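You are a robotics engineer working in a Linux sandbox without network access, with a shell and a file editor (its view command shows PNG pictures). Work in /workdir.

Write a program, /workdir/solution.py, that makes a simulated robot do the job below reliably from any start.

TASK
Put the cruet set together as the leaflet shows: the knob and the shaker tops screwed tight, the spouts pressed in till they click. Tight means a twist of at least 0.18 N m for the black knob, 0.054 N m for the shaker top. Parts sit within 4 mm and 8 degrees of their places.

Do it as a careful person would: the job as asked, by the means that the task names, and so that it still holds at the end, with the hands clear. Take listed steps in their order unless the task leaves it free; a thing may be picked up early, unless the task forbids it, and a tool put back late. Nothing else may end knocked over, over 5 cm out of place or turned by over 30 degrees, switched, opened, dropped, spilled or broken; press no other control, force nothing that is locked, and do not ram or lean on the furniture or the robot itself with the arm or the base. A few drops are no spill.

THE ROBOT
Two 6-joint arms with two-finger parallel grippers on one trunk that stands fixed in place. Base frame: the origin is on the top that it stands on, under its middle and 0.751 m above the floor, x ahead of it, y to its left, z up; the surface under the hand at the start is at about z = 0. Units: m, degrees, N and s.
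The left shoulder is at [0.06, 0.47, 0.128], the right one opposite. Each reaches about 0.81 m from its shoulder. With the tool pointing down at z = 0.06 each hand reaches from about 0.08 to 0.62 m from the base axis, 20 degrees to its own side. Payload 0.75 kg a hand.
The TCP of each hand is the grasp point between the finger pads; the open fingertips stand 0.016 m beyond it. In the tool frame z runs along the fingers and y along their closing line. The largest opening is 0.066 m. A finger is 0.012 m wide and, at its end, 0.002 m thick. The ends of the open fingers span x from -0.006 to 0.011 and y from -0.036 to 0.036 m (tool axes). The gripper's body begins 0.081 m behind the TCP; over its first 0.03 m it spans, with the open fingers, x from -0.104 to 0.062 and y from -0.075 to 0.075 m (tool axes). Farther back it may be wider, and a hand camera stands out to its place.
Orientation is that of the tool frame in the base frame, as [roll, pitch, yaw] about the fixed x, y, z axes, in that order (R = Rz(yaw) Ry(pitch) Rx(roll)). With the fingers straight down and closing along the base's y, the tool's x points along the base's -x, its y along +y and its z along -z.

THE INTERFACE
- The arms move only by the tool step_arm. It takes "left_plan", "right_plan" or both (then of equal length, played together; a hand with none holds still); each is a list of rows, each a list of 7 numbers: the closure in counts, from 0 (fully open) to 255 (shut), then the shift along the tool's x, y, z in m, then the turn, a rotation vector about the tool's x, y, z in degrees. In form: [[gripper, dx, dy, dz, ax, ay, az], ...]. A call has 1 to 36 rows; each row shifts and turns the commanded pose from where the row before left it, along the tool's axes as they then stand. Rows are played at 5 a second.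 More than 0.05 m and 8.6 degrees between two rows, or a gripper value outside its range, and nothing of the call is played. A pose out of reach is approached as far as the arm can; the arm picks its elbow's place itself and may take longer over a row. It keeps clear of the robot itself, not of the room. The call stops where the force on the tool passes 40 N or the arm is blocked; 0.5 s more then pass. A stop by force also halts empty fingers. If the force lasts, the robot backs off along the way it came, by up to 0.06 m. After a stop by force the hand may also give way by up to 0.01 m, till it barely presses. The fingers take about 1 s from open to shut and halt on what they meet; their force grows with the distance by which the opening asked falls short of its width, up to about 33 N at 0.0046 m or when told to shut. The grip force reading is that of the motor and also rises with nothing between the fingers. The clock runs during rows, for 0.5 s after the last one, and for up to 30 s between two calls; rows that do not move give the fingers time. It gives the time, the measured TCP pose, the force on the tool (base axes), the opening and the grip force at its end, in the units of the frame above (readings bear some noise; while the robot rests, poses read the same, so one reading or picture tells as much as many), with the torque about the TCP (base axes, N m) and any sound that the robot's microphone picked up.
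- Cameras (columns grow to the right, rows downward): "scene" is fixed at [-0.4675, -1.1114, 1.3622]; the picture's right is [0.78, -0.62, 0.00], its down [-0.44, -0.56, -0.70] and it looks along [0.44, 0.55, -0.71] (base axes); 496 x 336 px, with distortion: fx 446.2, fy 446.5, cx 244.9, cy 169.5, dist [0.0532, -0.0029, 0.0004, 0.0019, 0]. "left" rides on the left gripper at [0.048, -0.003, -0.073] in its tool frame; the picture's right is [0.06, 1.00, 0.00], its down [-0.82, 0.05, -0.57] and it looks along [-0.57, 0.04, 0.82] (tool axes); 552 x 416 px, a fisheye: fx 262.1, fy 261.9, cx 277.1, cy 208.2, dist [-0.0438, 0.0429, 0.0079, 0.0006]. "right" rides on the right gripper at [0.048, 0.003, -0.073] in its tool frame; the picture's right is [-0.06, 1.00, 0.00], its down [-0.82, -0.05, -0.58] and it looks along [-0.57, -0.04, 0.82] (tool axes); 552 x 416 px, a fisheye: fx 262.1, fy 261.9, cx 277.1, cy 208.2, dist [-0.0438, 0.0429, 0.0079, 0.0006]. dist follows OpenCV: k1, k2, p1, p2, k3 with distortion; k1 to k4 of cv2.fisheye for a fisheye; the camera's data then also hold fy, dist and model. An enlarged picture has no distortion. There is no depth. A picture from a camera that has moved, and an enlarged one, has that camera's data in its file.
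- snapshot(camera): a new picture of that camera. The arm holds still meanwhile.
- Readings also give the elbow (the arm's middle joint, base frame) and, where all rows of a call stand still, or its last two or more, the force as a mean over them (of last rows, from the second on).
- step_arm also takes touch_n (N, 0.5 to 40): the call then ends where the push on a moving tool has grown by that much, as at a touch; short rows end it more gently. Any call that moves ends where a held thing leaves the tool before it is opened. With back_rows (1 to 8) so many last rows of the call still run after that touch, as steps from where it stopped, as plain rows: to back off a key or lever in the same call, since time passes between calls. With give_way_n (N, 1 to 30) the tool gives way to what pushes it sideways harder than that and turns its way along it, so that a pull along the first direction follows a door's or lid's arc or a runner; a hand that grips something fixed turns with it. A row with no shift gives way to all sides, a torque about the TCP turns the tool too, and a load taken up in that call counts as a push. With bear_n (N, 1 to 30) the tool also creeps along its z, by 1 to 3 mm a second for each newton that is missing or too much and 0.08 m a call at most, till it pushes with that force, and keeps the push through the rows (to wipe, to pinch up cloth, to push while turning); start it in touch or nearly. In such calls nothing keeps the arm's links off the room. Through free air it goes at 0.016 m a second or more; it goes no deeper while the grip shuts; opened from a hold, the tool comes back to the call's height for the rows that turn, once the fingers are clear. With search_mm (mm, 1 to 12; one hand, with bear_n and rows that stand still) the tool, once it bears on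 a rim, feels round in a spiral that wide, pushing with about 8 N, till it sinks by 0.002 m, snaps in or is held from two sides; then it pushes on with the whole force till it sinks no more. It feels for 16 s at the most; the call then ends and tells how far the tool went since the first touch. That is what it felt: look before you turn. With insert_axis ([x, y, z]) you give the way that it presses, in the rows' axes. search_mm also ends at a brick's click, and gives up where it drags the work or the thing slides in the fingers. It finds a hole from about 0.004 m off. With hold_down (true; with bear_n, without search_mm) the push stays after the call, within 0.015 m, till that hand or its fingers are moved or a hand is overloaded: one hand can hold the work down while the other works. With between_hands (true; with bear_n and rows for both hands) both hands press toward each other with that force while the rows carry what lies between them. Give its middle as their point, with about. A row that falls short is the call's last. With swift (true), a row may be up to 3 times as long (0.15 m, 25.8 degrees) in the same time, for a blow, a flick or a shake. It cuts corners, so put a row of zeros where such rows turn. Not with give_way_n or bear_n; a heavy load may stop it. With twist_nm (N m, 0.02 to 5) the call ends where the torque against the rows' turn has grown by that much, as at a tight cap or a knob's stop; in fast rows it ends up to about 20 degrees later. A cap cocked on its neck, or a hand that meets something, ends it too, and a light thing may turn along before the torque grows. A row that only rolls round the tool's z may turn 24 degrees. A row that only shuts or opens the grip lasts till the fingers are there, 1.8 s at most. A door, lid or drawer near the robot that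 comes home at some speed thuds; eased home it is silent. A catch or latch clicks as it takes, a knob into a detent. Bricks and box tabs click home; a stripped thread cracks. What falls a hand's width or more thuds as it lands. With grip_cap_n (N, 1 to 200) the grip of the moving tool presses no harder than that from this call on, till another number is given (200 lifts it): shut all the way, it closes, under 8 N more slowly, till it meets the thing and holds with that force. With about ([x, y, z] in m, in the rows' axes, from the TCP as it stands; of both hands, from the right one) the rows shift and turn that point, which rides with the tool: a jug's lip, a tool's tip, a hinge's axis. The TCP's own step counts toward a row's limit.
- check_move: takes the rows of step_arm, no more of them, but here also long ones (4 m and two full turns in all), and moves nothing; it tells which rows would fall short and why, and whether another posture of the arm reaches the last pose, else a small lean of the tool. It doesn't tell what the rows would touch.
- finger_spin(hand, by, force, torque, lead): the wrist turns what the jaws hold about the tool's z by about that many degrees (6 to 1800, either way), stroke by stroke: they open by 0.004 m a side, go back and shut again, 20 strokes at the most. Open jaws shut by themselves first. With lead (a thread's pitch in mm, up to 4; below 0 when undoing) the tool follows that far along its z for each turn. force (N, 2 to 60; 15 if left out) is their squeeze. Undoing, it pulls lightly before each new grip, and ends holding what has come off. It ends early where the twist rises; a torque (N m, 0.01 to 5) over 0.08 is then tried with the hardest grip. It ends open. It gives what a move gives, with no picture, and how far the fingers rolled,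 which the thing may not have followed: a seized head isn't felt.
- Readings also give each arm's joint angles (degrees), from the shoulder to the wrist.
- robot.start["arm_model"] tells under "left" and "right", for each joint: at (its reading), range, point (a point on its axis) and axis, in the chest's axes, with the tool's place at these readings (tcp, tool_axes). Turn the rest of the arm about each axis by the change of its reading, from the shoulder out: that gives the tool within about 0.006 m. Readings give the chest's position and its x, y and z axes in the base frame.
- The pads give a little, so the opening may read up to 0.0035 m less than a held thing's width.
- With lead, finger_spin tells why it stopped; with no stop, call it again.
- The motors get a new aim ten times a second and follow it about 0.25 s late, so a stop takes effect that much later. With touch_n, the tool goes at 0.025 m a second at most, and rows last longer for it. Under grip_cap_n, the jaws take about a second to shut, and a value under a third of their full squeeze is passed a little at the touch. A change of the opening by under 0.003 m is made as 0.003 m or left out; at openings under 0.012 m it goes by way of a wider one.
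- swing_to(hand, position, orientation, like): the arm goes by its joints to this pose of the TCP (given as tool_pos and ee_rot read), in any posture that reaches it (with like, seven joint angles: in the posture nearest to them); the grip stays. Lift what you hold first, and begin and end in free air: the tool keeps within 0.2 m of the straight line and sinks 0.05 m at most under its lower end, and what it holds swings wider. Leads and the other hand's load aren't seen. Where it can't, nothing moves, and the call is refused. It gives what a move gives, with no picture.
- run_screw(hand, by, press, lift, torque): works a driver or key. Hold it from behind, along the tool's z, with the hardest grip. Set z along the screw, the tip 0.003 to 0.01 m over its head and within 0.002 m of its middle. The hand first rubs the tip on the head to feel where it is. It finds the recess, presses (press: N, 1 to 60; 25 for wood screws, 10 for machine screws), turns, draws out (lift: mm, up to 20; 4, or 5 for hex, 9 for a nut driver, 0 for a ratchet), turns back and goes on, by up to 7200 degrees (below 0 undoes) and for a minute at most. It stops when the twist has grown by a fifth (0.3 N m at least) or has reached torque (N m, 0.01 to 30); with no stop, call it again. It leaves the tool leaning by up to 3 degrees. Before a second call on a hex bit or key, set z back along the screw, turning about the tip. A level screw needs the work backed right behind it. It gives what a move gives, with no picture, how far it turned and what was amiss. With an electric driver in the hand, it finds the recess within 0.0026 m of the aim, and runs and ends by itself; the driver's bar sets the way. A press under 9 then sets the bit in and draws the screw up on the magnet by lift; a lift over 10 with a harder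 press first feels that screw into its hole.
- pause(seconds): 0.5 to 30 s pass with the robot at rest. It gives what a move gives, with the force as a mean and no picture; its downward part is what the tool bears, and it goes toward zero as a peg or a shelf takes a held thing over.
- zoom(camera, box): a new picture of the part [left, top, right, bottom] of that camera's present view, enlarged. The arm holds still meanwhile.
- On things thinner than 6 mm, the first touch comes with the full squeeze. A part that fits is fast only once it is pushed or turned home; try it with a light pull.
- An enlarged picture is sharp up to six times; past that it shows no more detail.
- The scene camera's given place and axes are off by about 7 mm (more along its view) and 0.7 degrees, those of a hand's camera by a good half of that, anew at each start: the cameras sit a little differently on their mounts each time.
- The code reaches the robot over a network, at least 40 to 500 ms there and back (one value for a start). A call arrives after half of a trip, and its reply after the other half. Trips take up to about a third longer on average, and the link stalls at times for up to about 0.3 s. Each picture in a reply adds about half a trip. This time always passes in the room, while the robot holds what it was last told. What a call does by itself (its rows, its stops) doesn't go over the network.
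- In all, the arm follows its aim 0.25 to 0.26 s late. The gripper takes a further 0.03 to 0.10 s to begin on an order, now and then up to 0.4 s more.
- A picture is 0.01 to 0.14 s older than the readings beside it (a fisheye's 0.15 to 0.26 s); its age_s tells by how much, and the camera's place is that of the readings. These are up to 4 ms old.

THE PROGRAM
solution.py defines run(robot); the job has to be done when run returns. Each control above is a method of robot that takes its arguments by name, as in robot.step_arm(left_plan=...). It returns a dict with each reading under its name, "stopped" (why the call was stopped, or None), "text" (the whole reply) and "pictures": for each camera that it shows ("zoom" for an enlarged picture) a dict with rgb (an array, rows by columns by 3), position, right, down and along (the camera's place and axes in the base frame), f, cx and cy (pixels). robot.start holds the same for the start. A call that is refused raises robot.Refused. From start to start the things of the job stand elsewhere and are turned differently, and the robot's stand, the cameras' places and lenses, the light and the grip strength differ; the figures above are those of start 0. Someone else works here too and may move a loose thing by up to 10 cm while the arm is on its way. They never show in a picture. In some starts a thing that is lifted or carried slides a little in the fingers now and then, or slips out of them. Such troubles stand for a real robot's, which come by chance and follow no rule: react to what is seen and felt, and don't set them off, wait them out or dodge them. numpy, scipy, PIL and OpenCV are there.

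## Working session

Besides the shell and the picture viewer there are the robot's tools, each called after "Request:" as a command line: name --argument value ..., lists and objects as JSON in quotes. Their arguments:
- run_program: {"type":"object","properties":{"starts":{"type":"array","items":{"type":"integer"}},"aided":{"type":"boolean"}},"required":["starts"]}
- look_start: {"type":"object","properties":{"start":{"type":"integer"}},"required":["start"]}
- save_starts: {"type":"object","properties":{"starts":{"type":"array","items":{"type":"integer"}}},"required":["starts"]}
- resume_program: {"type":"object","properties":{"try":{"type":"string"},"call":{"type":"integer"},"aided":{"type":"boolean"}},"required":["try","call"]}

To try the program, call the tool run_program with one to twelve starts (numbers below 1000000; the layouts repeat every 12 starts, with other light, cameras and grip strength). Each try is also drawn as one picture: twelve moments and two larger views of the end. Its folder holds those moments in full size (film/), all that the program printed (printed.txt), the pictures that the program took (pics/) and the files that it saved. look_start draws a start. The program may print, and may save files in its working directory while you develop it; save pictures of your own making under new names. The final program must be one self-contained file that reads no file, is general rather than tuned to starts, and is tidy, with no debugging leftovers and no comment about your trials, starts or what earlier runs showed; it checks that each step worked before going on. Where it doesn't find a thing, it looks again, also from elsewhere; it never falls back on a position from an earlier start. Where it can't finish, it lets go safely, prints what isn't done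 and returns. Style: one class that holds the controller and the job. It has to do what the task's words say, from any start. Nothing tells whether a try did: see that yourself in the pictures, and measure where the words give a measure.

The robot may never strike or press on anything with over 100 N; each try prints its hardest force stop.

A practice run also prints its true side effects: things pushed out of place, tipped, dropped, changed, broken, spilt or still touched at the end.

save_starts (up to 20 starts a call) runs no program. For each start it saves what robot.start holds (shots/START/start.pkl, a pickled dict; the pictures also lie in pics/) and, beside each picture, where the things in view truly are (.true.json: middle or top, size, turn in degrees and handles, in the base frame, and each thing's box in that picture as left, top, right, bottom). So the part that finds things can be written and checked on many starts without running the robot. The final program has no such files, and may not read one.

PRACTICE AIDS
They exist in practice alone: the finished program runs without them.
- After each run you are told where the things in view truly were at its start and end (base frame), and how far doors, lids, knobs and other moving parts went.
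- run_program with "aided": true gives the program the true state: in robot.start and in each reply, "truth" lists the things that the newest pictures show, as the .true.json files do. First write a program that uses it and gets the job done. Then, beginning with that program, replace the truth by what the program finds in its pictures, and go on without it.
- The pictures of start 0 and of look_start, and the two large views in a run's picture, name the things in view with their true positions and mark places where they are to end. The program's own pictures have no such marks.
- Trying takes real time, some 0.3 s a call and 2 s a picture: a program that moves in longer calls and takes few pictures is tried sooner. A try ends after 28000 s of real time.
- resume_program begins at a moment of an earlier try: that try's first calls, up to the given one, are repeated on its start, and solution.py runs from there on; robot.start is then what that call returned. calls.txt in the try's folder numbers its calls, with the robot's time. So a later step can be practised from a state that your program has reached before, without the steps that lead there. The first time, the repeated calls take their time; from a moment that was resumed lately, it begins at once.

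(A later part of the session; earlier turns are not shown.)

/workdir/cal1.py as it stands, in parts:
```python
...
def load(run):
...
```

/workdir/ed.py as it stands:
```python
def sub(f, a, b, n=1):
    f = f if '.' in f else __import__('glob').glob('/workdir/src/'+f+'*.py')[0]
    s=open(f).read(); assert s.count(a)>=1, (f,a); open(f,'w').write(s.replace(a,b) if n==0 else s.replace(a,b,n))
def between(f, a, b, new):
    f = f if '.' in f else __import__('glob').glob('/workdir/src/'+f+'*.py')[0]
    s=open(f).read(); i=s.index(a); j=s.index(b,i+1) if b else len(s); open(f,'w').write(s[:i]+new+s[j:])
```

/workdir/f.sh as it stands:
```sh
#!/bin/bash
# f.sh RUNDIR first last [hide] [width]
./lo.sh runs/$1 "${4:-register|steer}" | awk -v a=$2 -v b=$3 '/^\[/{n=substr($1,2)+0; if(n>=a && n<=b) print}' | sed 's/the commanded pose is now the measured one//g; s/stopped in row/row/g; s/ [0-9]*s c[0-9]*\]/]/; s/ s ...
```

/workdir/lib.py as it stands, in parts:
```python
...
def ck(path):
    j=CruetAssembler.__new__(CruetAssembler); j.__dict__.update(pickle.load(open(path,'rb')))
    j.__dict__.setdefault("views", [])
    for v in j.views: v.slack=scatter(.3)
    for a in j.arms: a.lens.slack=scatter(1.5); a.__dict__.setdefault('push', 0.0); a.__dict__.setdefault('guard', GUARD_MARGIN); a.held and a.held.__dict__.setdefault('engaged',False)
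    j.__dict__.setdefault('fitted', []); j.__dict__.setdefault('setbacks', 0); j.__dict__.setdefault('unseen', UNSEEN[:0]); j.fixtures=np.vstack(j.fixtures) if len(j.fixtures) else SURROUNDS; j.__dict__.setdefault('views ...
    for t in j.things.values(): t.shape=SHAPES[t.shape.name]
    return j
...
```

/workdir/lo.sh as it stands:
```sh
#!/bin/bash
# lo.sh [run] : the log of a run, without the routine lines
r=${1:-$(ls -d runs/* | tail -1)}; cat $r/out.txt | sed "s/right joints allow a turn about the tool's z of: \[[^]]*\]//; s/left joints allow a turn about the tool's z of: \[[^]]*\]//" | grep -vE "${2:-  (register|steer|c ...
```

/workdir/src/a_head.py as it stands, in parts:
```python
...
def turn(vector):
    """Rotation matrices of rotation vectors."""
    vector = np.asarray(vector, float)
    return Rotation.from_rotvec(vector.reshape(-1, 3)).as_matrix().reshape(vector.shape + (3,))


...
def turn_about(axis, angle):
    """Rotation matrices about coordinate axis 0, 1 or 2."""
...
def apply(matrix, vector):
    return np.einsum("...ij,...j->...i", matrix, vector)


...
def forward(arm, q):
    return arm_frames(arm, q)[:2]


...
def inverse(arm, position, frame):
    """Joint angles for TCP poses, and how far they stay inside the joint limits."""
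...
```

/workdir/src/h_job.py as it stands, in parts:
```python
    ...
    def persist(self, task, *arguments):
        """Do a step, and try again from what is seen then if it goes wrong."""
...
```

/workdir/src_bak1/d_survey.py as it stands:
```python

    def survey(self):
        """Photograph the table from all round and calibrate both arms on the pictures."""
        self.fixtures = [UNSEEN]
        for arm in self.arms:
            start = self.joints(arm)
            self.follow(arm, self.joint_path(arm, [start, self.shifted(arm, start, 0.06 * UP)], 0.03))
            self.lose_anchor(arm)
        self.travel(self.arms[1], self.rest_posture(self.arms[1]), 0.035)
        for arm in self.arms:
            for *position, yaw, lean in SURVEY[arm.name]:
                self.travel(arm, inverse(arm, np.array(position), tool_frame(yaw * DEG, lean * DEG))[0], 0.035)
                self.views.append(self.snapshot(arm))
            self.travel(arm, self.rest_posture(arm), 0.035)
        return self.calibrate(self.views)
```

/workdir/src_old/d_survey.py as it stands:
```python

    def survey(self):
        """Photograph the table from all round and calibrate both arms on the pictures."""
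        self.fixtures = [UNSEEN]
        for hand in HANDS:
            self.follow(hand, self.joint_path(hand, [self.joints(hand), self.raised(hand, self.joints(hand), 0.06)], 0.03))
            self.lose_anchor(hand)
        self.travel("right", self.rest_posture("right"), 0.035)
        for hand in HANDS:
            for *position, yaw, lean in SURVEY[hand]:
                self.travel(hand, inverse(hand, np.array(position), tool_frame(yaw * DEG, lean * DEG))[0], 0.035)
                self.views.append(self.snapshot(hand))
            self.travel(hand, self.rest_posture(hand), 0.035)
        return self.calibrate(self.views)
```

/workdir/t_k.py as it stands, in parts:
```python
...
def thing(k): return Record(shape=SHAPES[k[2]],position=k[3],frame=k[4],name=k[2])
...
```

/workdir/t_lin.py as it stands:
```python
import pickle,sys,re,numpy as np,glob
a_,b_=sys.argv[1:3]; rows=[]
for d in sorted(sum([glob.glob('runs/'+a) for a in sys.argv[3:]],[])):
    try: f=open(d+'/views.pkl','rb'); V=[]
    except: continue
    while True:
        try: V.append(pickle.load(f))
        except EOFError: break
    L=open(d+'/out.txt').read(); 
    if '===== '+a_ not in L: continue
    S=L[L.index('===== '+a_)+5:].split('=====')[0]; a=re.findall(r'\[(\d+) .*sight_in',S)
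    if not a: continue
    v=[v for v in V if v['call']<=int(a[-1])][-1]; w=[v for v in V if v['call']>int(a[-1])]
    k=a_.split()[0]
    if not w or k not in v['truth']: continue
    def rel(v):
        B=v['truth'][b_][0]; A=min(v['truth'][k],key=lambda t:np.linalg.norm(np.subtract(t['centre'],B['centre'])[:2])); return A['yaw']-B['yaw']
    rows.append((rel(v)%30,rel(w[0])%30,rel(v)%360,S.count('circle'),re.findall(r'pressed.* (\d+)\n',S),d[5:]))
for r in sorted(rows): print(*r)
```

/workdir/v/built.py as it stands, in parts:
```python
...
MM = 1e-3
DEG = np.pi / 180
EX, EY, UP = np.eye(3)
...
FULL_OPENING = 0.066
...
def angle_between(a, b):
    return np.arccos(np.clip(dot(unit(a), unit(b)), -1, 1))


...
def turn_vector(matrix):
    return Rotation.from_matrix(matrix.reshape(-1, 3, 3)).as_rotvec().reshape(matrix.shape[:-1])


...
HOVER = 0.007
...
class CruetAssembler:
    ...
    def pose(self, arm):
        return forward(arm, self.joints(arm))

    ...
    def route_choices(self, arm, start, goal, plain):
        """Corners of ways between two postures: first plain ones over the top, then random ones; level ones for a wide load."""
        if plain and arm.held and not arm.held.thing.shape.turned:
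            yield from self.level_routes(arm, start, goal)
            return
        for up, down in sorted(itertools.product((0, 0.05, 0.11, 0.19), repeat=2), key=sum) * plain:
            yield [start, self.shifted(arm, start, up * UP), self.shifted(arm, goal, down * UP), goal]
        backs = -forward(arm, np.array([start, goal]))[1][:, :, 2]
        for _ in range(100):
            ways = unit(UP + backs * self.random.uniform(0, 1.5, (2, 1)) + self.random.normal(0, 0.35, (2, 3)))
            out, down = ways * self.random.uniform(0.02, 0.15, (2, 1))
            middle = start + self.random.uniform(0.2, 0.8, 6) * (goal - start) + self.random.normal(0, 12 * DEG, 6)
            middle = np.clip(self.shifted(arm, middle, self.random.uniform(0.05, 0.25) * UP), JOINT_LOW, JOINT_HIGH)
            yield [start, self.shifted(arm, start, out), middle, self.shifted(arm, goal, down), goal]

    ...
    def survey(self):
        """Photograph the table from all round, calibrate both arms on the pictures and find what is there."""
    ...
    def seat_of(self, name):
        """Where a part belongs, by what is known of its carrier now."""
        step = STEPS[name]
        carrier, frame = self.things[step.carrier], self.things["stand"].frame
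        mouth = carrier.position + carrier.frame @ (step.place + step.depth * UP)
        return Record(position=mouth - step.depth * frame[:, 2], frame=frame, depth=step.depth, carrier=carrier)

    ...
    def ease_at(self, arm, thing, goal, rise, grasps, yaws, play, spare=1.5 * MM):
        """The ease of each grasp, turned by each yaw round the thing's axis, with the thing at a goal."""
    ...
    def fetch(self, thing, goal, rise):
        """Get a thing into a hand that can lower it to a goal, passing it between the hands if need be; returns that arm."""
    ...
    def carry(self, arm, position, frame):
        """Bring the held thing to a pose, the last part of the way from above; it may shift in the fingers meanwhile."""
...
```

```bash
cd /workdir && cat src/e_grasp.py; sed -n 1,75p src/a_head.py
```

```text
    # ------------------------------------------------------------------ planning grasps

    def seat_of(self, name):
        """Where a part belongs, by what is known of its carrier now."""
        step = STEPS[name]
        carrier, frame = self.things[step.carrier], self.things["stand"].frame
        mouth = carrier.position + carrier.frame @ (step.place + step.depth * UP)
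        return Record(position=mouth - step.depth * frame[:, 2], frame=frame, depth=step.depth, carrier=carrier)

    def ease(self, arm, positions, frames, openings, shifts, solids, spare):
        """How well a hand can take poses and make the shifts from them: 1 at best, -inf without so much room to spare."""
        poses = positions + shifts
        q, slack = inverse(arm, poses, np.broadcast_to(frames, poses.shape + (3,)))
        slack = np.where((np.ptp(q, axis=0).max(-1) < 80 * DEG) & (frames[..., 2, 2] < 0.05), slack.min(0), -1)
        gap, openings = np.full(slack.shape, -1.0), np.broadcast_to(openings, slack.shape)
        for opening in np.unique(openings):
            tried = (slack > max(spare, 0) / MM * DEG) & (openings == opening)
            gap[tried] = 0.008
            for postures in q:
                if tried.any():
                    gap[tried] = np.minimum(gap[tried], self.clearance(arm, postures[tried], hand_balls(opening), solids, 0.008))
                    tried &= gap > spare
        return np.where(gap > spare, 1 - (1 - gap / 0.008) ** 2 - 0.5 * np.exp(-abs(slack) / (8 * DEG)), -np.inf)

    def work_solids(self, name):
        """What a hand has to keep clear of while it handles a thing; it may come a little closer to the ground."""
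        solids = self.scenery([name])
        solids[(solids[:, 2] < 0.006) & (solids[:, 12] > 0.1), 2] -= MM
        return solids

    def ease_at(self, arm, thing, goal, rise, grasps, yaws, play, spare=1.5 * MM):
        """The ease of each grasp, turned by each yaw round the thing's axis, with the thing at a goal."""
        spins = goal.frame @ turn_about(2, yaws)
        positions = goal.position + np.einsum("yij,gj->gyi", spins, [grasp.position for grasp in grasps])
        frames = spins @ np.array([grasp.frame for grasp in grasps])[:, None]
        back = -frames[..., 2] * np.array([grasp.retreat for grasp in grasps])[:, None, None]
        shifts = np.array([0 * back, back / 2, back, 0 * back + rise / 2 * UP, 0 * back + rise * UP])
        openings = np.minimum([[grasp.width + 2 * play] for grasp in grasps], FULL_OPENING)
        return self.ease(arm, positions, frames, openings, shifts, self.work_solids(thing.name), spare), positions, frames

    @staticmethod
    def liking(shape, grasp):
        """The worth of a grasp by itself. A spout is pressed by its nozzle, and the hand's camera should see the dipper's stalk."""
        worth = min(grasp.touch / 0.012, 1) - (grasp.lean / 100) ** 2 - 6 * abs(grasp.height - shape.middle[2])
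        if shape.name == "spout" and grasp.height < NOZZLE_FOOT:
            worth -= 0.3 + 30 * (NOZZLE_FOOT - grasp.height)
        if shape.name == "dipper":
            worth -= 0.5 * np.exp(-((grasp.lean + 28) / 30) ** 2)
        return worth

    def rank_grasps(self, arm, thing, goal=None, rise=0.0, room=AMPLE):
        """Grasps with which an arm can lower a thing to a goal and, given the room, take it where it is; the best first."""
        grasps, yaws = grasp_options(thing.shape), np.arange(24) * 15 * DEG
        merit = np.zeros((len(grasps), len(yaws)))
        if room:
            merit, _, frames = self.ease_at(arm, thing, thing, 0.025, grasps, yaws, *room)
            merit -= 1.2 * abs(frames[..., 2, 1])
            possible = np.flatnonzero(np.isfinite(merit).any(1))
            grasps, merit = [grasps[k] for k in possible], merit[possible]
        if goal and grasps:
            there = self.ease_at(arm, thing, goal, rise, grasps, yaws, RELEASE_PLAY)[0]
            merit += there.max(1, keepdims=True) if thing.shape.turned else there
        for grasp, row in zip(grasps, merit):
            grasp.arm, grasp.play, grasp.merit = arm, (room or AMPLE)[0], row.max() + self.liking(thing.shape, grasp) + self.whim()
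        ranked = [spun(grasp, yaws[row.argmax()]) for grasp, row in zip(grasps, merit) if np.isfinite(grasp.merit)]
        return sorted(ranked, key=lambda grasp: -grasp.merit)

    @staticmethod
    def present_grasp(arm):
        """The grasp as the held thing really sits in it."""
        return Record(**{**vars(arm.grasp), "position": -arm.held.position @ arm.held.frame, "frame": arm.held.frame.T})

    def plan_handover(self, thing, first, seconds):
        """A grasp for the other hand that fits beside the first one, and a pose in the air for passing the thing; or None."""
        giver, pairs = swept_balls(first, RELEASE_PLAY), []
        for second in seconds:
            taker, yaws = swept_balls(second, PICK_PLAY), np.arange(12) * 30 * DEG + np.arctan2(*first.frame[1::-1, 1])
            gaps = [(cdist(giver[:, :3], taker[:, :3] @ spin.T) - giver[:, 3:] - taker[:, 3]).min()
                    for spin in turn_about(2, yaws - np.arctan2(*second.frame[1::-1, 1]))]
            pairs += [(second.merit + 100 * min(gap, 0.012), spun(second, yaw - np.arctan2(*second.frame[1::-1, 1])))
                      for gap, yaw in zip(gaps, yaws) if gap > 0.005]
        places = self.random.uniform((0.17, -0.2, 0.14), (0.42, 0.2, 0.33), (3000, 3))
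        frames, solids = Rotation.random(3000, random_state=self.random).as_matrix(), self.scenery([thing.name])
        for _, second in sorted(pairs, key=lambda pair: -pair[0])[:12]:
            postures, merit = [], -2 * places[:, 2]
            for grasp in (first, second):
                tools = frames @ grasp.frame
                back = np.array([0, grasp.retreat + STANDOFF])[:, None, None] * tools[:, :, 2]
                q, slack = inverse(grasp.arm, places + frames @ grasp.position - back, np.array([tools] * 2))
                merit = merit + np.where(slack.min(0) > 6 * DEG, np.minimum(slack.min(0), 25 * DEG), -np.inf)
                postures.append(q)
            for k in np.argsort(-merit)[:min(np.isfinite(merit).sum(), 30)]:
                links = [self.arm_solids(grasp.arm, q[0, k])[len(HAND_SOLIDS):] for grasp, q in zip((first, second), postures)]
                if all(self.clearance(grasp.arm, q[:, k], hand_balls(FULL_OPENING), np.vstack([solids, other])).min() > 0.025
                       for grasp, q, other in zip((first, second), postures, links[::-1])):
                    return Record(grasp=second, posture=postures[0][0, k])
        return None

    def plan_release(self, arm, goal, rise):
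        """The attitude in which the held thing can best be lowered to a goal, or None."""
        held, grasp = arm.held, self.present_grasp(arm)
        yaws = np.arange(72 if held.thing.shape.turned else 1) * 5 * DEG
        ease, positions, frames = (part[0] for part in self.ease_at(arm, held.thing, goal, rise, [grasp], yaws, RELEASE_PLAY, 0))
        ease -= 0.08 * norm(inverse(arm, positions, frames)[0] - self.joints(arm))
        return goal.frame @ turn_about(2, yaws[ease.argmax()]) if np.isfinite(ease.max()) else None
"""Assemble the cruet set with two soft arms and their hand cameras."""
import itertools
from types import SimpleNamespace as Record

import cv2
import numpy as np
from scipy import ndimage
from scipy.sparse import coo_matrix
from scipy.sparse.csgraph import connected_components
from scipy.spatial.distance import cdist
from scipy.spatial.transform import Rotation

MM = 1e-3
DEG = np.pi / 180
EX, EY, UP = np.eye(3)
HANDS = ("left", "right")

# Arm geometry. Joint angles are kept in the right arm's sign convention.
SIDE = {"left": 1.0, "right": -1.0}
JOINT_SIGNS = {"left": np.array([-1.0, 1, 1, -1, 1, -1]), "right": np.ones(6)}
NOMINAL = {hand: Record(shoulder=np.array([0.06, 0.47 * SIDE[hand], 0.1279]), tilt=np.eye(3)) for hand in HANDS}
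UPPER_ARM = np.array([0.05955, 0.0, 0.3])
FOREARM = 0.3
HAND_LENGTH = 0.1997
JOINT_LOW = np.array([-150, -95, 27, -140, 14, -166]) * DEG
JOINT_HIGH = np.array([150, 66, 168, 140, 120, 166]) * DEG
FULL_OPENING = 0.066
FINGERTIP = 0.016
PAD_CENTRE = 0.003
CAMERA_PLACE = {"left": np.array([48.41, -2.72, -74.25]) * MM, "right": np.array([47.67, 2.52, -72.42]) * MM}
CAMERA_TURN = {"left": np.array([-28.08, -26.42, 83.62]) * DEG, "right": np.array([-26.9, -28.51, 90.19]) * DEG}

# Usual size of an arm's errors: joint offsets, shift and turn of its camera, shift and tilt of its base.
ERROR_SIZES = np.r_[np.array([1.0, 0.5, 0.5, 2.5, 1.8, 2.5]) * DEG, np.array([6, 3, 6]) * MM, [0.23 * DEG] * 3,
                    np.array([3, 1.5, 2]) * MM, np.array([0.15, 0.6]) * DEG]

# Servo model: stiffness (N m/rad), dry friction (as an angle) and its growth with load.
STIFFNESS = np.array([43.0, 265.0, 238.0, 50.0, 150.0, 10.4])
FRICTION = np.array([0.19, 0.32, 0.35, 0.19, 0.21, 0.17]) * DEG
LOAD_FRICTION = np.array([0.0, 0.32, 0.08, 0.0, 0.0, 0.0])
LINK_MASSES = (0.79, 0.32, 0.52)
PUSH_RATE = 2.5

# Survey poses: TCP x, y, z, then the tool's heading and lean in degrees.
SURVEY = {
    "left": [(0.21, 0.03, 0.26, 50, -20), (0.15, 0.16, 0.24, 70, -20), (0.40, 0.28, 0.20, 10, 25),
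             (0.27, 0.42, 0.23, -30, -25), (0.44, 0.11, 0.21, -120, 40), (0.17, 0.15, 0.26, -140, -25),
             (0.33, 0.16, 0.22, -160, -20), (0.26, 0.36, 0.21, -120, -20), (0.28, 0.38, 0.20, -90, -5)],
    "right": [(0.17, -0.17, 0.26, 10, -25), (0.15, -0.28, 0.21, 10, 35), (0.39, -0.32, 0.21, -140, -15),
              (0.23, -0.43, 0.25, -20, -25), (0.20, -0.42, 0.27, 10, -10), (0.33, -0.20, 0.23, 70, 50),
              (0.37, -0.19, 0.18, -170, -25), (0.35, -0.09, 0.25, 130, -25), (0.35, -0.49, 0.24, 40, -25)],
}
# Poses that show the table beside the robot and beyond the boards, where a thing may have rolled to.
OUTSKIRTS = {hand: [(x, y * side, z, yaw * side, lean) for x, y, z, yaw, lean in (
    (0.14, 0.22, 0.22, 175, -5), (0.12, 0.17, 0.24, 140, 0), (0.04, 0.25, 0.24, -150, -10), (-0.06, 0.25, 0.24, -90, -25),
    (-0.08, 0.27, 0.24, -20, -25), (0.44, 0.46, 0.21, 20, -5), (0.3, 0.45, 0.22, 80, -15), (0.5, 0.45, 0.21, -60, -15),
    (0.57, 0.53, 0.2, 45, 5), (0.58, 0.42, 0.2, 70, 10))]
    for hand, side in SIDE.items()}
# The parts of the table that are searched: lowest and highest x, lowest and highest y.
WORK_AREA, WHOLE_TABLE = (0.04, 0.56, -0.58, 0.58), (-0.12, 0.8, -0.86, 0.62)


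def unit(v):
    v = np.asarray(v, float)
    return v / np.maximum(np.linalg.norm(v, axis=-1, keepdims=True), 1e-12)


def norm(v):
    return np.sqrt(np.einsum("...i,...i->...", v, v))


def dot(a, b):
    return np.einsum("...i,...i->...", a, b)
```

```bash
cd /workdir && cat t_dry.py | head -60; cat lib.py | head -30; ls runs/*/ck_*survey.pkl | wc -l; cat src/d_survey.py
```

```text
from lib import *
for s in range(12):
    j=fake(s); j.fixtures=[UNSEEN]; t=time.time(); n=0
    def follow(h,path,free=True):
        global n
        n+=len(path); j.arms[h].reading=path[-1]
    j.follow=follow; j.anchor=lambda h:None; j.snapshot=lambda h:None; j.calibrate=lambda v:None
    j.survey(); print(s,n,round(time.time()-t,1))
# offline loader: builds the solution's namespace from src/
import os,glob
os.environ['OPENBLAS_NUM_THREADS']='1'
for _f in sorted(glob.glob('/workdir/src/*.py')): pass
exec(compile(''.join(open(f).read() for f in sorted(glob.glob('/workdir/src/[a-y]*.py'))),'/workdir/v/built.py','exec'))
open('/workdir/v/built.py','w').write(''.join(open(f).read() for f in sorted(glob.glob('/workdir/src/[a-y]*.py'))))
import pickle,sys,time,json
np.set_printoptions(precision=2,suppress=True,linewidth=190); cv2.setNumThreads(1)
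def fake(start):
    return CruetAssembler(Record(start=pickle.load(open(f'/workdir/shots/{start}/start.pkl','rb'))))
def hcat(ims):
    h=max(i.shape[0] for i in ims); return np.hstack([np.pad(i,((0,h-i.shape[0]),(0,2),(0,0))) for i in ims])
def vcat(ims):
    w=max(i.shape[1] for i in ims); return np.vstack([np.pad(i,((0,2),(0,w-i.shape[1]),(0,0))) for i in ims])
def grid(ims,n): return vcat([hcat(ims[i:i+n]) for i in range(0,len(ims),n)])
def bright(rgb): return (255*(rgb[:,:,::-1]/255.)**.7).astype(np.uint8).copy()
def ck(path):
    j=CruetAssembler.__new__(CruetAssembler); j.__dict__.update(pickle.load(open(path,'rb')))
    j.__dict__.setdefault("views", [])
    for v in j.views: v.slack=scatter(.3)
    for a in j.arms: a.lens.slack=scatter(1.5); a.__dict__.setdefault('push', 0.0); a.__dict__.setdefault('guard', GUARD_MARGIN); a.held and a.held.__dict__.setdefault('engaged',False)
    j.__dict__.setdefault('fitted', []); j.__dict__.setdefault('setbacks', 0); j.__dict__.setdefault('unseen', UNSEEN[:0]); j.fixtures=np.vstack(j.fixtures) if len(j.fixtures) else SURROUNDS; j.__dict__.setdefault('views', [])
    for t in j.things.values(): t.shape=SHAPES[t.shape.name]
    return j
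def survey_ck(s): return ck(f'/workdir/sv/{s}.pkl')
NAMES={'cruet stand':'stand','holed rack':'rack','wooden stem':'stem','white collar':'collar','oil bottle':'oil','vinegar bottle':'vinegar','salt caster':'salt','pepper caster':'pepper','sugar caster':'sugar','mustard pot':'pot','blue liner':'liner','mustard lid':'lid','mustard dipper':'dipper','black knob':'knob','pouring spout':'spout','shaker top':'top'}
def draw(j,view,fit,size=220,solids=None,zoom=1.35,rad=None):
    sh=fit.shape; c=fit.position+fit.frame@sh.middle; ax=frame_along(c-view.centre); rad=rad or sh.reach*zoom
    m=np.linspace(-rad,rad,size); P=c+m[None,:,None]*ax[:,0]*-1+m[:,None,None]*ax[:,1]*-1
    im=bright(j.sample(view.rgb,project(view,P)))
56

    def look_round(self, arm, poses, jitter):
        """Wide pictures of an arm's half of the table from all round."""
        views = []
        for pose in poses[arm.name]:
            *position, yaw, lean = pose + jitter * self.random.normal(0, (0.02, 0.02, 0.005, 12, 4))
            goal, slack = inverse(arm, np.array(position), tool_frame(yaw * DEG, lean * DEG))
            if slack > 0 and self.clearance(arm, goal, self.moving_balls(arm), self.obstacles(arm)) > 0.015:
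                self.travel(arm, goal, 0.035)
                views.append(self.snapshot(arm))
        self.rest(arm, 0.035)
        return views

    def missing(self, names=LARGE_THINGS + SMALL_THINGS):
        return [name for name in names if name not in self.things]

    def take_stock(self, names, views, area, sure):
        """Find things in pictures, group by group, each in what those before it leave unexplained; then look on the rack too."""
        refuted, grey = [], [name for name in SMALL_THINGS if "metal" in shape_of(name).tints]
        for group, known in ((LARGE_THINGS + ("set",), ()), (set(SMALL_THINGS) - set(grey), ("rack",)),
                             (SMALL_THINGS, ("rack",) + SMALL_THINGS), (SMALL_THINGS, SMALL_THINGS)):
            if wanted := [name for name in self.missing(names) if name in group]:
                self.find_things(wanted, self.table_grid(views, area, [name for name in known if name in self.things]), sure, refuted)
            self.unseen = self.blanket(names)

    def blanket(self, names):
        """What the arms keep out of while some things may be anywhere."""
        lost = self.missing(names)
        return UNSEEN[:bool(lost) + bool({"stand", "set"} & set(lost))]

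    def survey(self):
        """Photograph the table from all round, calibrate both arms on the pictures and find what is there."""
        for arm in self.arms:
            start = self.joints(arm)
            self.follow(arm, self.joint_path(arm, [start, self.shifted(arm, start, 0.06 * UP)], 0.03))
            self.lose_anchor(arm)
        self.rest(self.arms[1], 0.035)
        views = [view for arm in self.arms for view in self.look_round(arm, SURVEY, 0)]
        marks = self.calibrate(views)
        self.measure_light(views)
        self.fixtures, self.unseen = np.vstack([SURROUNDS, self.find_leaflet(marks, views)]), UNSEEN[:2]
        self.find_boards(self.table_grid(views))
        self.take_stock(self.missing(), views, WORK_AREA, SURE)
        self.search_for(self.missing(), self.arms[::-1])

    def forget_moved(self, views):
        """Strike off the loose things that new pictures no longer show where they were; returns them by name."""
        moved = {}
        for name in [name for name in SMALL_THINGS if name in self.things and name not in self.fitted]:
            thing, solids = self.things[name], self.scenery([name])
            best = self.best_views(views, middle_of(thing), solids, 4)
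            if len(best) > 2 and norm(best[1].centre - thing.position) < 0.4 and not self.holder_of(thing):
                fit = self.refine(thing, best, solids, 2 * MM, belief(3, 5))
                if self.judge(fit, best, solids) < 2 * DOUBTFUL and fit.support < 0.5:
                    moved[name] = self.things.pop(name)
        return moved

    def search_for(self, names, arms):
        """Look round with one arm after the other until the things are found; both keep high meanwhile.

        Other things that have left their places are searched for too, and stay obstacles there if they are not found.
        """
        views, moved = [], {}
        try:
            for (poses, area), arm in itertools.product(((SURVEY, WORK_AREA), (OUTSKIRTS, WHOLE_TABLE)), arms):
                if self.missing(names + list(moved)) and not arm.held:
                    self.withdraw(arm.other)
                    self.withdraw(arm)
                    self.unseen = self.blanket(names)
                    views += self.look_round(arm, poses, 1)
                    moved.update(self.forget_moved(views))
                    self.take_stock(list(dict.fromkeys(names + self.missing(self.to_do()))), views, area, 1.0)
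        finally:
            self.things, self.unseen = {**moved, **self.things}, UNSEEN[:0]
```

```bash
cd /workdir && cat > dry.py <<'E'
from lib import *
class Dry(CruetAssembler):
    """kinematic stand-in: no robot, no pictures"""
    def sync(self, arm):
        if arm.held:
            p,f=self.pose(arm); arm.held.thing.position, arm.held.thing.frame = p+f@arm.held.position, f@arm.held.frame
    def follow(self, arm, path, free=True, push=0.0):
        for q in path:
            arm.reading=q-arm.errors[:6]; self.sync(arm)
            if arm.held: self.log.append((arm.held.thing.name, arm.held.thing.position.copy(), angle_between(arm.held.thing.frame[:,2],UP)/DEG))
    def anchor(self, arm): pass
    def call(self,*a,**k): return self.reply
    def set_opening(self, arm, width, **o):
        arm.closure=255 if width==0 else 10; arm.opening=arm.grasp.width-MM if width==0 else min(width,FULL_OPENING); return True
    def look_again(self,*a): pass
    def check_grip(self,*a): pass
    def locate(self,name): return self.things[name]
    def report(self,s): self.sets.append(str(s))
    def pick(self,t,g): self.picks.append('%s %s l%d h%.0f'%(t.name,g.arm.name,g.lean,g.height/MM)); super().pick(t,g)
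def dry(path):
    j=ck(path); j.__class__=Dry; j.log=[]; j.sets=[]; j.picks=[]; j.reply['stopped']=None; return j
E
cat > t_st.py <<'E'
from dry import *
fs=sorted(glob.glob('runs/*/ck_*survey.pkl'))[::-1][:int(sys.argv[2])][int(sys.argv[1])::2]
for f in fs:
    try: j=dry(f)
    except Exception as e: continue
    s=j.things.get('stand')
    if s is None: continue
    p0=s.position.copy(); y0=turn_vector(s.frame)[2]/DEG; t=time.time()
    try: j.persist(j.place_stand)
    except Setback as e: j.sets.append('GAVE UP')
    L=[l for l in j.log if l[0]=='stand']
    if L: print(f.split('/')[1], (p0[:2]/MM).round(), round(y0), 'zmax %.0f tilt %.0f n %d t %.0f'%(max(l[1][2] for l in L)/MM, max(l[2] for l in L), len(L), time.time()-t), j.picks, j.sets)
E
(python3 t_st.py 0 56 > /tmp/a1.txt & python3 t_st.py 1 56 > /tmp/a2.txt; wait); cat /tmp/a1.txt /tmp/a2.txt | sort | cut -c1-220
```

```text
042_start13 [342. -14.] -73 zmax 30 tilt 0 n 32 t 1 ['stand right l15 h152'] []
042_start14 [322.  -3.] -1 zmax 30 tilt 0 n 18 t 1 ['stand right l15 h152'] []
042_start15 [282. -10.] -86 zmax 50 tilt 0 n 38 t 1 ['stand right l15 h152'] []
042_start16 [270.  14.] -179 zmax 70 tilt 0 n 64 t 2 ['stand left l0 h152'] []
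042_start17 [234. -33.] -79 zmax 30 tilt 0 n 34 t 2 ['liner right l-60 h22', 'stand right l15 h152'] []
042_start18 [325.  -2.] 0 zmax 30 tilt 0 n 19 t 2 ['knob left l45 h16', 'stand right l15 h152'] []
043_start19 [357. -22.] -85 zmax 30 tilt 1 n 36 t 1 ['stand right l15 h152'] []
043_start20 [326. -14.] 93 zmax 298 tilt 53 n 91 t 3 ['salt right l-45 h27', 'stand right l-15 h152'] []
043_start21 [334.  -6.] -104 zmax 160 tilt 33 n 86 t 2 ['stand right l-15 h152'] []
043_start22 [334.  -0.] -114 zmax 166 tilt 42 n 90 t 2 ['stand right l-15 h152'] []
043_start23 [226.  23.] 110 zmax 30 tilt 0 n 78 t 1 ['stand left l-15 h152'] []
043_start24 [290.   5.] -2 zmax 30 tilt 0 n 16 t 1 ['stand left l15 h152'] []
044_start20 [326. -14.] 93 zmax 406 tilt 59 n 93 t 3 ['salt right l-45 h27', 'stand right l-15 h152'] []
044_start21 [333.  -5.] -104 zmax 315 tilt 61 n 94 t 2 ['stand right l-15 h152'] []
044_start22 [244. -12.] -114 zmax 249 tilt 41 n 87 t 2 ['stand left l-15 h152'] []
044_start23 [304. -23.] 108 zmax 324 tilt 51 n 85 t 2 ['stand right l-15 h152'] []
044_start24 [291.   6.] -2 zmax 30 tilt 0 n 16 t 1 ['stand left l15 h152'] []
044_start25 [341. -14.] -73 zmax 30 tilt 0 n 32 t 1 ['stand right l15 h152'] []
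045_start26 [322.  -3.] -1 zmax 30 tilt 0 n 18 t 1 ['stand left l15 h152'] []
045_start33 [334.  -5.] -103 zmax 121 tilt 26 n 88 t 2 ['stand right l-15 h152'] []
045_start34 [244. -12.] -114 zmax 287 tilt 41 n 87 t 2 ['stand right l-15 h152'] []
045_start35 [226.  23.] 110 zmax 30 tilt 0 n 78 t 1 ['stand left l-15 h152'] []
045_start36 [291.   5.] -2 zmax 30 tilt 0 n 16 t 1 ['stand left l15 h152'] []
045_start37 [300.  18.] -75 zmax 70 tilt 0 n 37 t 1 ['stand left l15 h152'] []
050_start38 [322.  -3.] -1 zmax 30 tilt 0 n 18 t 1 ['stand left l15 h152'] []
051_start39 [283. -10.] -86 zmax 50 tilt 0 n 38 t 1 ['stand right l15 h152'] []
052_start40 [270.  13.] -179 zmax 70 tilt 0 n 64 t 1 ['stand left l0 h152'] []
052_start41 [234. -33.] -79 zmax 30 tilt 0 n 34 t 2 ['liner right l-60 h22', 'stand right l15 h152'] []
052_start42 [324.  -2.] 0 zmax 30 tilt 0 n 19 t 2 ['knob left l45 h16', 'stand right l15 h152'] []
052_start43 [359. -22.] -85 zmax 30 tilt 0 n 35 t 1 ['stand right l15 h152'] []
052_start44 [326. -14.] 93 zmax 279 tilt 47 n 94 t 3 ['salt right l-45 h27', 'stand right l-15 h152'] []
052_start45 [334.  -5.] -104 zmax 303 tilt 58 n 88 t 2 ['stand right l-15 h152'] []
053_start46 [243. -12.] -114 zmax 319 tilt 49 n 86 t 2 ['stand left l-15 h152'] []
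053_start47 [226.  23.] 110 zmax 30 tilt 0 n 77 t 1 ['stand left l-15 h152'] []
053_start48 [291.   6.] -2 zmax 30 tilt 0 n 16 t 1 ['stand left l15 h152'] []
053_start49 [342. -13.] -73 zmax 30 tilt 0 n 32 t 1 ['stand right l15 h152'] []
053_start50 [322.  -3.] -1 zmax 30 tilt 0 n 18 t 1 ['stand right l15 h152'] []
053_start51 [283. -10.] -86 zmax 50 tilt 0 n 38 t 1 ['stand right l15 h152'] []
055_start52 [270.  14.] -179 zmax 70 tilt 0 n 64 t 1 ['stand left l0 h152'] []
055_start53 [235. -33.] -79 zmax 30 tilt 0 n 34 t 2 ['liner right l-60 h22', 'stand right l15 h152'] []
055_start54 [325.  -3.] 0 zmax 30 tilt 0 n 19 t 2 ['knob left l45 h16', 'stand right l15 h152'] []
055_start55 [359. -23.] -86 zmax 30 tilt 0 n 35 t 1 ['stand right l15 h152'] []
055_start56 [326. -14.] 93 zmax 219 tilt 38 n 93 t 3 ['salt right l-45 h27', 'stand right l-15 h152'] []
055_start57 [333.  -6.] -104 zmax 308 tilt 47 n 86 t 2 ['stand right l-15 h152'] []
```

```bash
cd /workdir && python3 - <<'E'
from ed import *
between('b_m', '''    @staticmethod
    def level_routes''', '''        for up, down in sorted(''', '''    def level_routes(self, arm, start, goal, plain):
        """Corners of ways between two postures on which the hand only turns about the vertical: plain ones, or random detours."""
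        (origin, attitude), (position, frame) = forward(arm, start), forward(arm, goal)
        change = frame @ attitude.T
        yaw, share = np.arctan2(change[1, 0] - change[0, 1], change[0, 0] + change[1, 1]), np.linspace(0, 1, 16)
        tilts = turn(share[:, None] * turn_vector(turn_about(2, -yaw) @ change))
        detours = np.zeros((1, 3)) if plain else self.random.normal(0, (0.04, 0.04, 0.6), (10, 3))
        for up, way, (x, y, delay) in itertools.product((0, 0.02, 0.04, 0.07, 0.11), (yaw, yaw - np.sign(yaw) * 2 * np.pi), detours):
            points = origin + share[:, None] * (position - origin) + np.sin(np.pi * share)[:, None] * [x, y, 0]
            points[:, 2] = points[:, 2].max() + up
            corners, slack = inverse(arm, points, turn_about(2, share ** np.exp(delay) * way) @ tilts @ attitude)
            corners = [start, *corners, goal]
            if slack.min() > -3 * DEG and abs(np.diff(corners, axis=0)).max() < 70 * DEG:
                yield corners

    def route_choices(self, arm, start, goal, plain):
        """Corners of ways between two postures: first plain ones over the top, then random ones; level ones for a wide load."""
        if arm.held and not arm.held.thing.shape.turned:
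            yield from self.level_routes(arm, start, goal, plain)
            return
''')
sub('e_g', '''            merit, _, frames = self.ease_at(arm, thing, thing, 0.025, grasps, yaws, *room)
            merit -= 1.2 * abs(frames[..., 2, 1])
''', '''            merit, positions, frames = self.ease_at(arm, thing, thing, 0.025, grasps, yaws, *room)
            merit -= 1.2 * abs(frames[..., 2, 1])
            if goal and not thing.shape.turned:
                merit[~self.carries_level(arm, thing, goal, rise, positions, frames)] = -np.inf
''')
sub('e_g', '''    def rank_grasps(''', '''    @staticmethod
    def carries_level(arm, thing, goal, rise, positions, frames):
        """For TCP poses on a wide thing: whether the arm can take it to a goal by the shorter turn without tilting it."""
        share = np.linspace(0, 1, 7)[:, None, None]
        spins = turn_about(2, share * turn_vector(goal.frame @ thing.frame.T)[2])
        places = thing.position + share[..., None] * (goal.position - thing.position) + max(rise, 0.03) * UP
        q, slack = inverse(arm, places + apply(spins, positions - thing.position), spins @ frames)
        return (slack.min(0) > 0) & (abs(np.diff(q, axis=0)).max((0, -1)) < 80 * DEG)

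    def rank_grasps(''')
s=open('t_st.py').read()
s=s.replace("    if L: print", """    try:
        r=j.things['rack']; seat=j.seat_of('rack'); arm=j.fetch(r,seat,seat.depth+HOVER); j.carry(arm,seat.position+(seat.depth+3*HOVER)*UP,seat.frame)
        R=[l for l in j.log if l[0]=='rack']; j.picks.append('rack zmax %.0f tilt %.0f n %d'%(max(l[1][2] for l in R)/MM, max(l[2] for l in R), len(R)))
    except Setback as e: j.sets.append('RACK '+str(e))
    if L: print""")
open('t_st.py','w').write(s)
E
sed -n 75,140p src/a_head.py | grep -n "def turn_about" -A8
(python3 t_st.py 0 56 > /tmp/a1.txt & python3 t_st.py 1 56 > /tmp/a2.txt; wait); cat /tmp/a1.txt /tmp/a2.txt | sort | cut -c1-220
```

```text
16:def turn_about(axis, angle):
17-    """Rotation matrices about coordinate axis 0, 1 or 2."""
18-    cos, sin = np.cos(angle), np.sin(angle)
19-    matrix = np.zeros(np.shape(angle) + (3, 3))
20-    i, j = (axis + 1) % 3, (axis + 2) % 3
21-    matrix[..., axis, axis] = 1
22-    matrix[..., i, i] = matrix[..., j, j] = cos
23-    matrix[..., j, i], matrix[..., i, j] = sin, -sin
24-    return matrix
042_start13 [342. -14.] -73 zmax 30 tilt 0 n 32 t 2 ['stand right l15 h152', 'rack left l-45 h39', 'rack zmax 193 tilt 1 n 36'] []
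042_start15 [282. -10.] -86 zmax 50 tilt 0 n 38 t 2 ['stand right l15 h152', 'rack left l-45 h39', 'rack zmax 193 tilt 1 n 36'] []
042_start17 [234. -33.] -79 zmax 30 tilt 0 n 34 t 3 ['liner right l-60 h22', 'stand right l15 h152', 'rack left l-45 h39', 'rack zmax 213 tilt 1 n 38'] []
043_start19 [357. -22.] -85 zmax 30 tilt 1 n 36 t 2 ['stand right l15 h152', 'rack left l-45 h39', 'rack zmax 193 tilt 1 n 36'] []
043_start21 [334.  -6.] -104 zmax 50 tilt 0 n 42 t 2 ['stand right l15 h152', 'rack left l45 h39', 'rack zmax 193 tilt 1 n 37'] []
043_start23 [226.  23.] 110 zmax 30 tilt 0 n 41 t 2 ['stand left l15 h152', 'rack left l-45 h39', 'rack zmax 213 tilt 1 n 38'] []
043_start24 [290.   5.] -2 zmax 30 tilt 0 n 16 t 2 ['stand left l15 h152', 'rack left l-45 h39', 'rack zmax 193 tilt 1 n 35'] []
044_start20 [326. -14.] 93 zmax 30 tilt 0 n 37 t 3 ['salt right l-45 h27', 'stand right l15 h152', 'rack left l-45 h39', 'rack zmax 213 tilt 1 n 38'] []
044_start21 [333.  -5.] -104 zmax 50 tilt 0 n 42 t 2 ['stand right l15 h152', 'rack left l45 h39', 'rack zmax 193 tilt 1 n 37'] []
044_start22 [244. -12.] -114 zmax 30 tilt 0 n 42 t 2 ['stand left l15 h152', 'rack left l-45 h39', 'rack zmax 193 tilt 1 n 36'] []
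044_start23 [304. -23.] 108 zmax 100 tilt 0 n 48 t 2 ['stand right l15 h152', 'rack left l-45 h39', 'rack zmax 213 tilt 1 n 38'] []
044_start24 [291.   6.] -2 zmax 30 tilt 0 n 16 t 2 ['stand left l15 h152', 'rack left l-45 h39', 'rack zmax 193 tilt 1 n 35'] []
044_start25 [341. -14.] -73 zmax 30 tilt 0 n 32 t 2 ['stand right l15 h152', 'rack left l-45 h39', 'rack zmax 193 tilt 1 n 36'] []
045_start26 [322.  -3.] -1 zmax 30 tilt 0 n 18 t 1 ['stand left l15 h152', 'rack left l-45 h39', 'rack zmax 193 tilt 1 n 36'] []
045_start33 [334.  -5.] -103 zmax 50 tilt 0 n 42 t 2 ['stand right l15 h152', 'rack left l45 h39', 'rack zmax 193 tilt 1 n 37'] []
045_start34 [244. -12.] -114 zmax 30 tilt 0 n 42 t 2 ['stand right l15 h152', 'rack left l-45 h39', 'rack zmax 193 tilt 1 n 36'] []
045_start35 [226.  23.] 110 zmax 30 tilt 0 n 41 t 2 ['stand left l15 h152', 'rack left l-45 h39', 'rack zmax 213 tilt 1 n 38'] []
045_start36 [291.   5.] -2 zmax 30 tilt 0 n 16 t 2 ['stand left l15 h152', 'rack left l-45 h39', 'rack zmax 193 tilt 1 n 35'] []
045_start37 [300.  18.] -75 zmax 70 tilt 0 n 37 t 2 ['stand left l15 h152', 'rack left l-45 h39', 'rack zmax 193 tilt 1 n 36'] []
050_start38 [322.  -3.] -1 zmax 30 tilt 0 n 18 t 2 ['stand left l15 h152', 'rack left l-45 h39', 'rack zmax 193 tilt 1 n 36'] []
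051_start39 [283. -10.] -86 zmax 50 tilt 0 n 38 t 2 ['stand right l15 h152', 'rack left l-45 h39', 'rack zmax 193 tilt 1 n 36'] []
052_start40 [270.  13.] -179 zmax 70 tilt 0 n 64 t 2 ['stand left l0 h152', 'rack left l-45 h39', 'rack zmax 193 tilt 1 n 36'] []
052_start41 [234. -33.] -79 zmax 30 tilt 0 n 34 t 3 ['liner right l-60 h22', 'stand right l15 h152', 'rack left l-45 h39', 'rack zmax 213 tilt 1 n 38'] []
052_start42 [324.  -2.] 0 zmax 30 tilt 0 n 19 t 3 ['knob left l45 h16', 'stand right l15 h152', 'rack left l45 h39', 'rack zmax 213 tilt 1 n 39'] []
052_start43 [359. -22.] -85 zmax 30 tilt 0 n 35 t 2 ['stand right l15 h152', 'rack left l-45 h39', 'rack zmax 193 tilt 1 n 36'] []
052_start44 [326. -14.] 93 zmax 30 tilt 0 n 37 t 3 ['salt right l-45 h27', 'stand right l15 h152', 'rack left l-45 h39', 'rack zmax 213 tilt 1 n 38'] []
052_start45 [334.  -5.] -104 zmax 50 tilt 0 n 42 t 2 ['stand right l15 h152', 'rack left l45 h39', 'rack zmax 193 tilt 1 n 37'] []
053_start46 [243. -12.] -114 zmax 30 tilt 0 n 42 t 2 ['stand left l15 h152', 'rack left l-45 h39', 'rack zmax 193 tilt 1 n 36'] []
053_start47 [226.  23.] 110 zmax 30 tilt 0 n 41 t 2 ['stand left l15 h152', 'rack left l-45 h39', 'rack zmax 213 tilt 1 n 38'] []
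053_start48 [291.   6.] -2 zmax 30 tilt 0 n 16 t 2 ['stand left l15 h152', 'rack left l-45 h39', 'rack zmax 193 tilt 1 n 35'] []
053_start49 [342. -13.] -73 zmax 30 tilt 0 n 32 t 2 ['stand right l15 h152', 'rack left l-45 h39', 'rack zmax 193 tilt 1 n 36'] []
053_start50 [322.  -3.] -1 zmax 30 tilt 0 n 18 t 2 ['stand right l15 h152', 'rack left l-45 h39', 'rack zmax 193 tilt 1 n 36'] []
053_start51 [283. -10.] -86 zmax 50 tilt 0 n 38 t 2 ['stand right l15 h152', 'rack left l-45 h39', 'rack zmax 193 tilt 1 n 36'] []
055_start52 [270.  14.] -179 zmax 70 tilt 0 n 64 t 2 ['stand left l0 h152', 'rack left l-45 h39', 'rack zmax 193 tilt 1 n 36'] []
055_start53 [235. -33.] -79 zmax 30 tilt 0 n 34 t 3 ['liner right l-60 h22', 'stand right l15 h152', 'rack left l-45 h39', 'rack zmax 213 tilt 1 n 38'] []
055_start54 [325.  -3.] 0 zmax 30 tilt 0 n 19 t 3 ['knob left l45 h16', 'stand right l15 h152', 'rack left l45 h39', 'rack zmax 213 tilt 1 n 39'] []
055_start55 [359. -23.] -86 zmax 30 tilt 0 n 35 t 2 ['stand right l15 h152', 'rack left l-45 h39', 'rack zmax 193 tilt 1 n 36'] []
055_start56 [326. -14.] 93 zmax 30 tilt 0 n 37 t 3 ['salt right l-45 h27', 'stand right l15 h152', 'rack left l-45 h39', 'rack zmax 213 tilt 1 n 38'] []
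055_start57 [333.  -6.] -104 zmax 50 tilt 0 n 42 t 2 ['stand right l15 h152', 'rack left l45 h39', 'rack zmax 193 tilt 1 n 37'] []Traceback (most recent call last):
  File "/workdir/t_st.py", line 13, in <module>
    r=j.things['rack']; seat=j.seat_of('rack'); arm=j.fetch(r,seat,seat.depth+HOVER); j.carry(arm,seat.position+(seat.depth+3*HOVER)*UP,seat.frame)
      ~~~~~~~~^^^^^^^^
KeyError: 'rack'
```

```bash
cd /workdir && ./f.sh 055_start57 1275 1440 'steer|reach_for|inspect' 150 | cut -c1-130 | awk 'NR<150'; python3 t_lin.py liner pot '055_start*'
```

```text
[1275]   circle 2.2 at 17.1 short 3.3 off [0.6 1.7] F [-0.3, -2.5, 3.8]
[1276]   lower to 23.1 short -0.2 off [-1.6 -0.6] F [1.3, 1.0, -2.6]
[1277]   lower to 23.1 short 0.1 off [-1.1 -0.3] F [0.6, 1.5, -0.7]
[1278]   circle 2.8 at 17.1 short 2.9 off [-0.1  2.3] F [0.6, 2.0, 1.8]
[1279]   circle 3.4 at 16.1 short 3.5 off [0.3 2.3] F [0.9, -1.6, 1.7]
[1280]   circle 1.8 at 13.6 short 5.4 off [0.3 2.5] F [0.0, -3.3, 5.5]
[1281]   lower to 5.0 short 10.5 off [2. 5.] F [-0.1, -2.0, 12.7]
[1282]   lower to 17.1 short 0.3 off [-0.7 -0.7] F [0.4, 0.8, -3.4]
[1283]   lower to 17.1 short 0.2 off [-0.9 -0.5] F [-0.7, -2.1, -0.4]
[1284]   circle 1.0 at 11.1 short 3.7 off [0.6 1.2] F [0.3, 1.8, 0.6]
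[1285]   circle 1.6 at 11.1 short 3.7 off [-0.  -0.1] F [0.9, 4.0, 1.1]
[1286]   circle 2.2 at 11.1 short 3.4 off [0.3 1.8] F [1.2, 3.6, 1.0]
[1287]   lower to 17.1 short 0.9 off [-0.8 -1.2] F [1.0, 1.7, -2.3]
[1288]   lower to 17.1 short 0.1 off [-1.1  0.1] F [0.3, 2.9, -0.7]
[1289]   circle 2.8 at 11.1 short 3.1 off [-0.8 -0.1] F [-0.4, -3.8, 5.8]
[1290]   circle 3.4 at 10.1 short 3.7 off [0.7 1.3] F [-0.3, -3.5, 5.3]
[1291]   circle 1.8 at 7.6 short 5.8 off [0.5 1.8] F [0.6, 1.7, 1.3]
[1292]   lower to 17.1 short -0.5 off [-1.5 -0.7] F [0.3, 0.0, -2.5]
[1293]   lower to 17.1 short 0.5 off [-0.7 -1. ] F [0.3, -1.6, -0.7]
[1294]   circle 4.0 at 10.1 short 2.7 off [1.1 0.5] F [2.1, -2.1, 1.4]
[1295]   lower to -1.3 short 6.3 off [3.7 2.3] F [-0.1, 0.3, 8.6]
[1296]   lower to 6.5 short -0.3 off [ 0.4 -0.4] F [1.2, 1.5, -3.4]
[1297]   lower to 6.5 short -0.2 off [ 0.4 -0.3] F [1.0, 0.5, -2.6]
[1298]   circle 1.0 at 0.5 short 5.0 off [1.6 2.6] F [1.0, -1.9, 4.6]
[1299]   circle 1.6 at 0.5 short 4.9 off [1.2 2.2] F [1.3, -0.8, 4.1]
[1300]   circle 2.2 at 0.5 short 4.5 off [2.  3.3] F [0.1, -0.4, 2.8]
[1301]   lower to 6.5 short 0.1 off [0.3 0.1] F [1.5, 0.9, -2.1]
[1302]   lower to 6.5 short 1.1 off [-1.1  0.1] F [1.1, 2.5, -0.6]
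[1303]   circle 2.8 at 0.5 short 4.8 off [0.5 1.9] F [1.2, -1.6, 4.7]
[1304]   circle 3.4 at -0.5 short 5.1 off [2.7 3.5] F [1.9, 0.1, 3.4]
[1305]   circle 1.8 at -3.0 short 7.2 off [2.6 3.8] F [2.4, -1.2, 6.3]
[1306]   lower to 6.5 short 1.7 off [0.  1.2] F [1.6, 2.6, -1.9]
[1307]   lower to 6.5 short 1.1 off [-0.3 -0.3] F [0.3, -1.3, -0.5]
[1308]   circle 4.0 at -0.5 short 5.2 off [1.2 1.2] F [2.1, 3.7, 0.8]
[1309]   circle 2.6 at -3.0 short 6.8 off [2.1 2.9] F [0.8, -1.0, 6.1]
[1318]   pressed False sank 9.1 to -5.3 9
[1322]    register pot sup 0.67 n 40 d [-0.  0. -0.] rot [-0. -0.  0.]
[1322]    see_in_seat liner sup 0.76 n 41 d [-0.1  0.  22.6]
[1325]    register pot sup 0.19 n 8 d [ 0.  0. -0.] rot [ 0. -0. -0.]
[1325]    register pot sup 0.19 n 8 d [ 0.  0. -0.] rot [ 0. -0. -0.]
[1325]    register top sup 0.74 n 22 d [-0.  0. -0.] rot [0. 0. 0.]
[1325]    see_in_seat liner sup 0.79 n 95 d [ 0.8 -0.4 22.3]
[1325]   seen height 22.3
[1325] SETBACK the liner does not sit in its place @ fit_part
[1330] ===== liner 1
[1336]    register pot sup 0.75 n 41 d [-0.  0.  0.] rot [-0. -0.  0.]
[1336]    see_in_seat liner sup 0.80 n 69 d [ 0.  -0.6 21.9]
[1339]    register pot sup 0.76 n 52 d [-0.  0. -0.] rot [-0. -0. -0.]
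[1339]    see_in_seat liner sup 0.84 n 141 d [-0.2 -0.6 22.5]
[1339]   seen height 22.5
[1361]   pressed False sank 12.5 to 10.1 22
[1364]    register pot sup 0.31 n 5 d [ 0.  0. -0.] rot [0. 0. 0.]
[1364]    register pot sup 0.31 n 5 d [ 0.  0. -0.] rot [0. 0. 0.]
[1364]    register top sup 0.84 n 25 d [ 0.  0. -0.] rot [-0. -0. -0.]
[1364]    see_in_seat liner sup 0.74 n 35 d [ 0.3 -0.6  9.3]
[1367]    register pot sup 0.78 n 51 d [-0.  0. -0.] rot [-0.  0.  0.]
[1367]    see_in_seat liner sup 0.74 n 84 d [ 0.4 -0.7 10.1]
[1367]   seen height 10.1
[1367] SETBACK the liner does not sit in its place @ fit_part
[1369] ===== liner 2
[1375]    register pot sup 0.74 n 41 d [0. 0. 0.] rot [-0.  0. -0.]
[1375]    see_in_seat liner sup 0.71 n 46 d [ 0.5 -0.   9.2]
[1378]    register pot sup 0.67 n 30 d [-0.  0. -0.] rot [-0.  0.  0.]
[1378]    see_in_seat liner sup 0.82 n 103 d [ 0.5 -0.5 10.4]
[1378]   seen height 10.4
[1396]   pressed False sank 1.4 to 9.0 18
[1399]    register pot sup 0.71 n 22 d [-0.  0. -0.] rot [-0.  0.  0.]
[1399]    see_in_seat liner sup 0.79 n 56 d [ 0.1 -0.2 10. ]
[1401]    register pot sup 0.73 n 37 d [ 0.  0. -0.] rot [-0.  0. -0.]
[1401]    see_in_seat liner sup 0.81 n 103 d [ 0.5  0.  10.1]
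[1401]   seen height 10.1
[1401] SETBACK the liner does not sit in its place @ fit_part
[1406] ===== liner 3
[1413]    register pot sup 0.61 n 41 d [-0.  0. -0.] rot [-0.  0.  0.]
[1413]    see_in_seat liner sup 0.65 n 63 d [ 0.6 -0.3  9.8]
[1416]    register pot sup 0.67 n 44 d [ 0.  0. -0.] rot [0. 0. 0.]
[1416]    see_in_seat liner sup 0.76 n 126 d [ 0.5  0.7 10. ]
[1416]   seen height 10.0
[1432]   pressed False sank 11.1 to -1.1 16
[1435]    register pot sup 0.68 n 44 d [ 0.  0. -0.] rot [-0.  0. -0.]
[1435]    see_in_seat liner sup 0.79 n 57 d [-0.1  0.5 -0. ]
[1435]   seen height -0.0
[1435] DONE liner liner [1, 1, 0] t0
[1435] ===== lid 0
6.0 6.0 66.0 19 ['9'] 055_start52
14.0 17.0 314.0 56 ['9'] 055_start57
18.0 17.0 348.0 12 [] 055_start53
26.0 27.0 206.0 0 [] 055_start54
28.0 29.0 358.0 0 [] 055_start55
```

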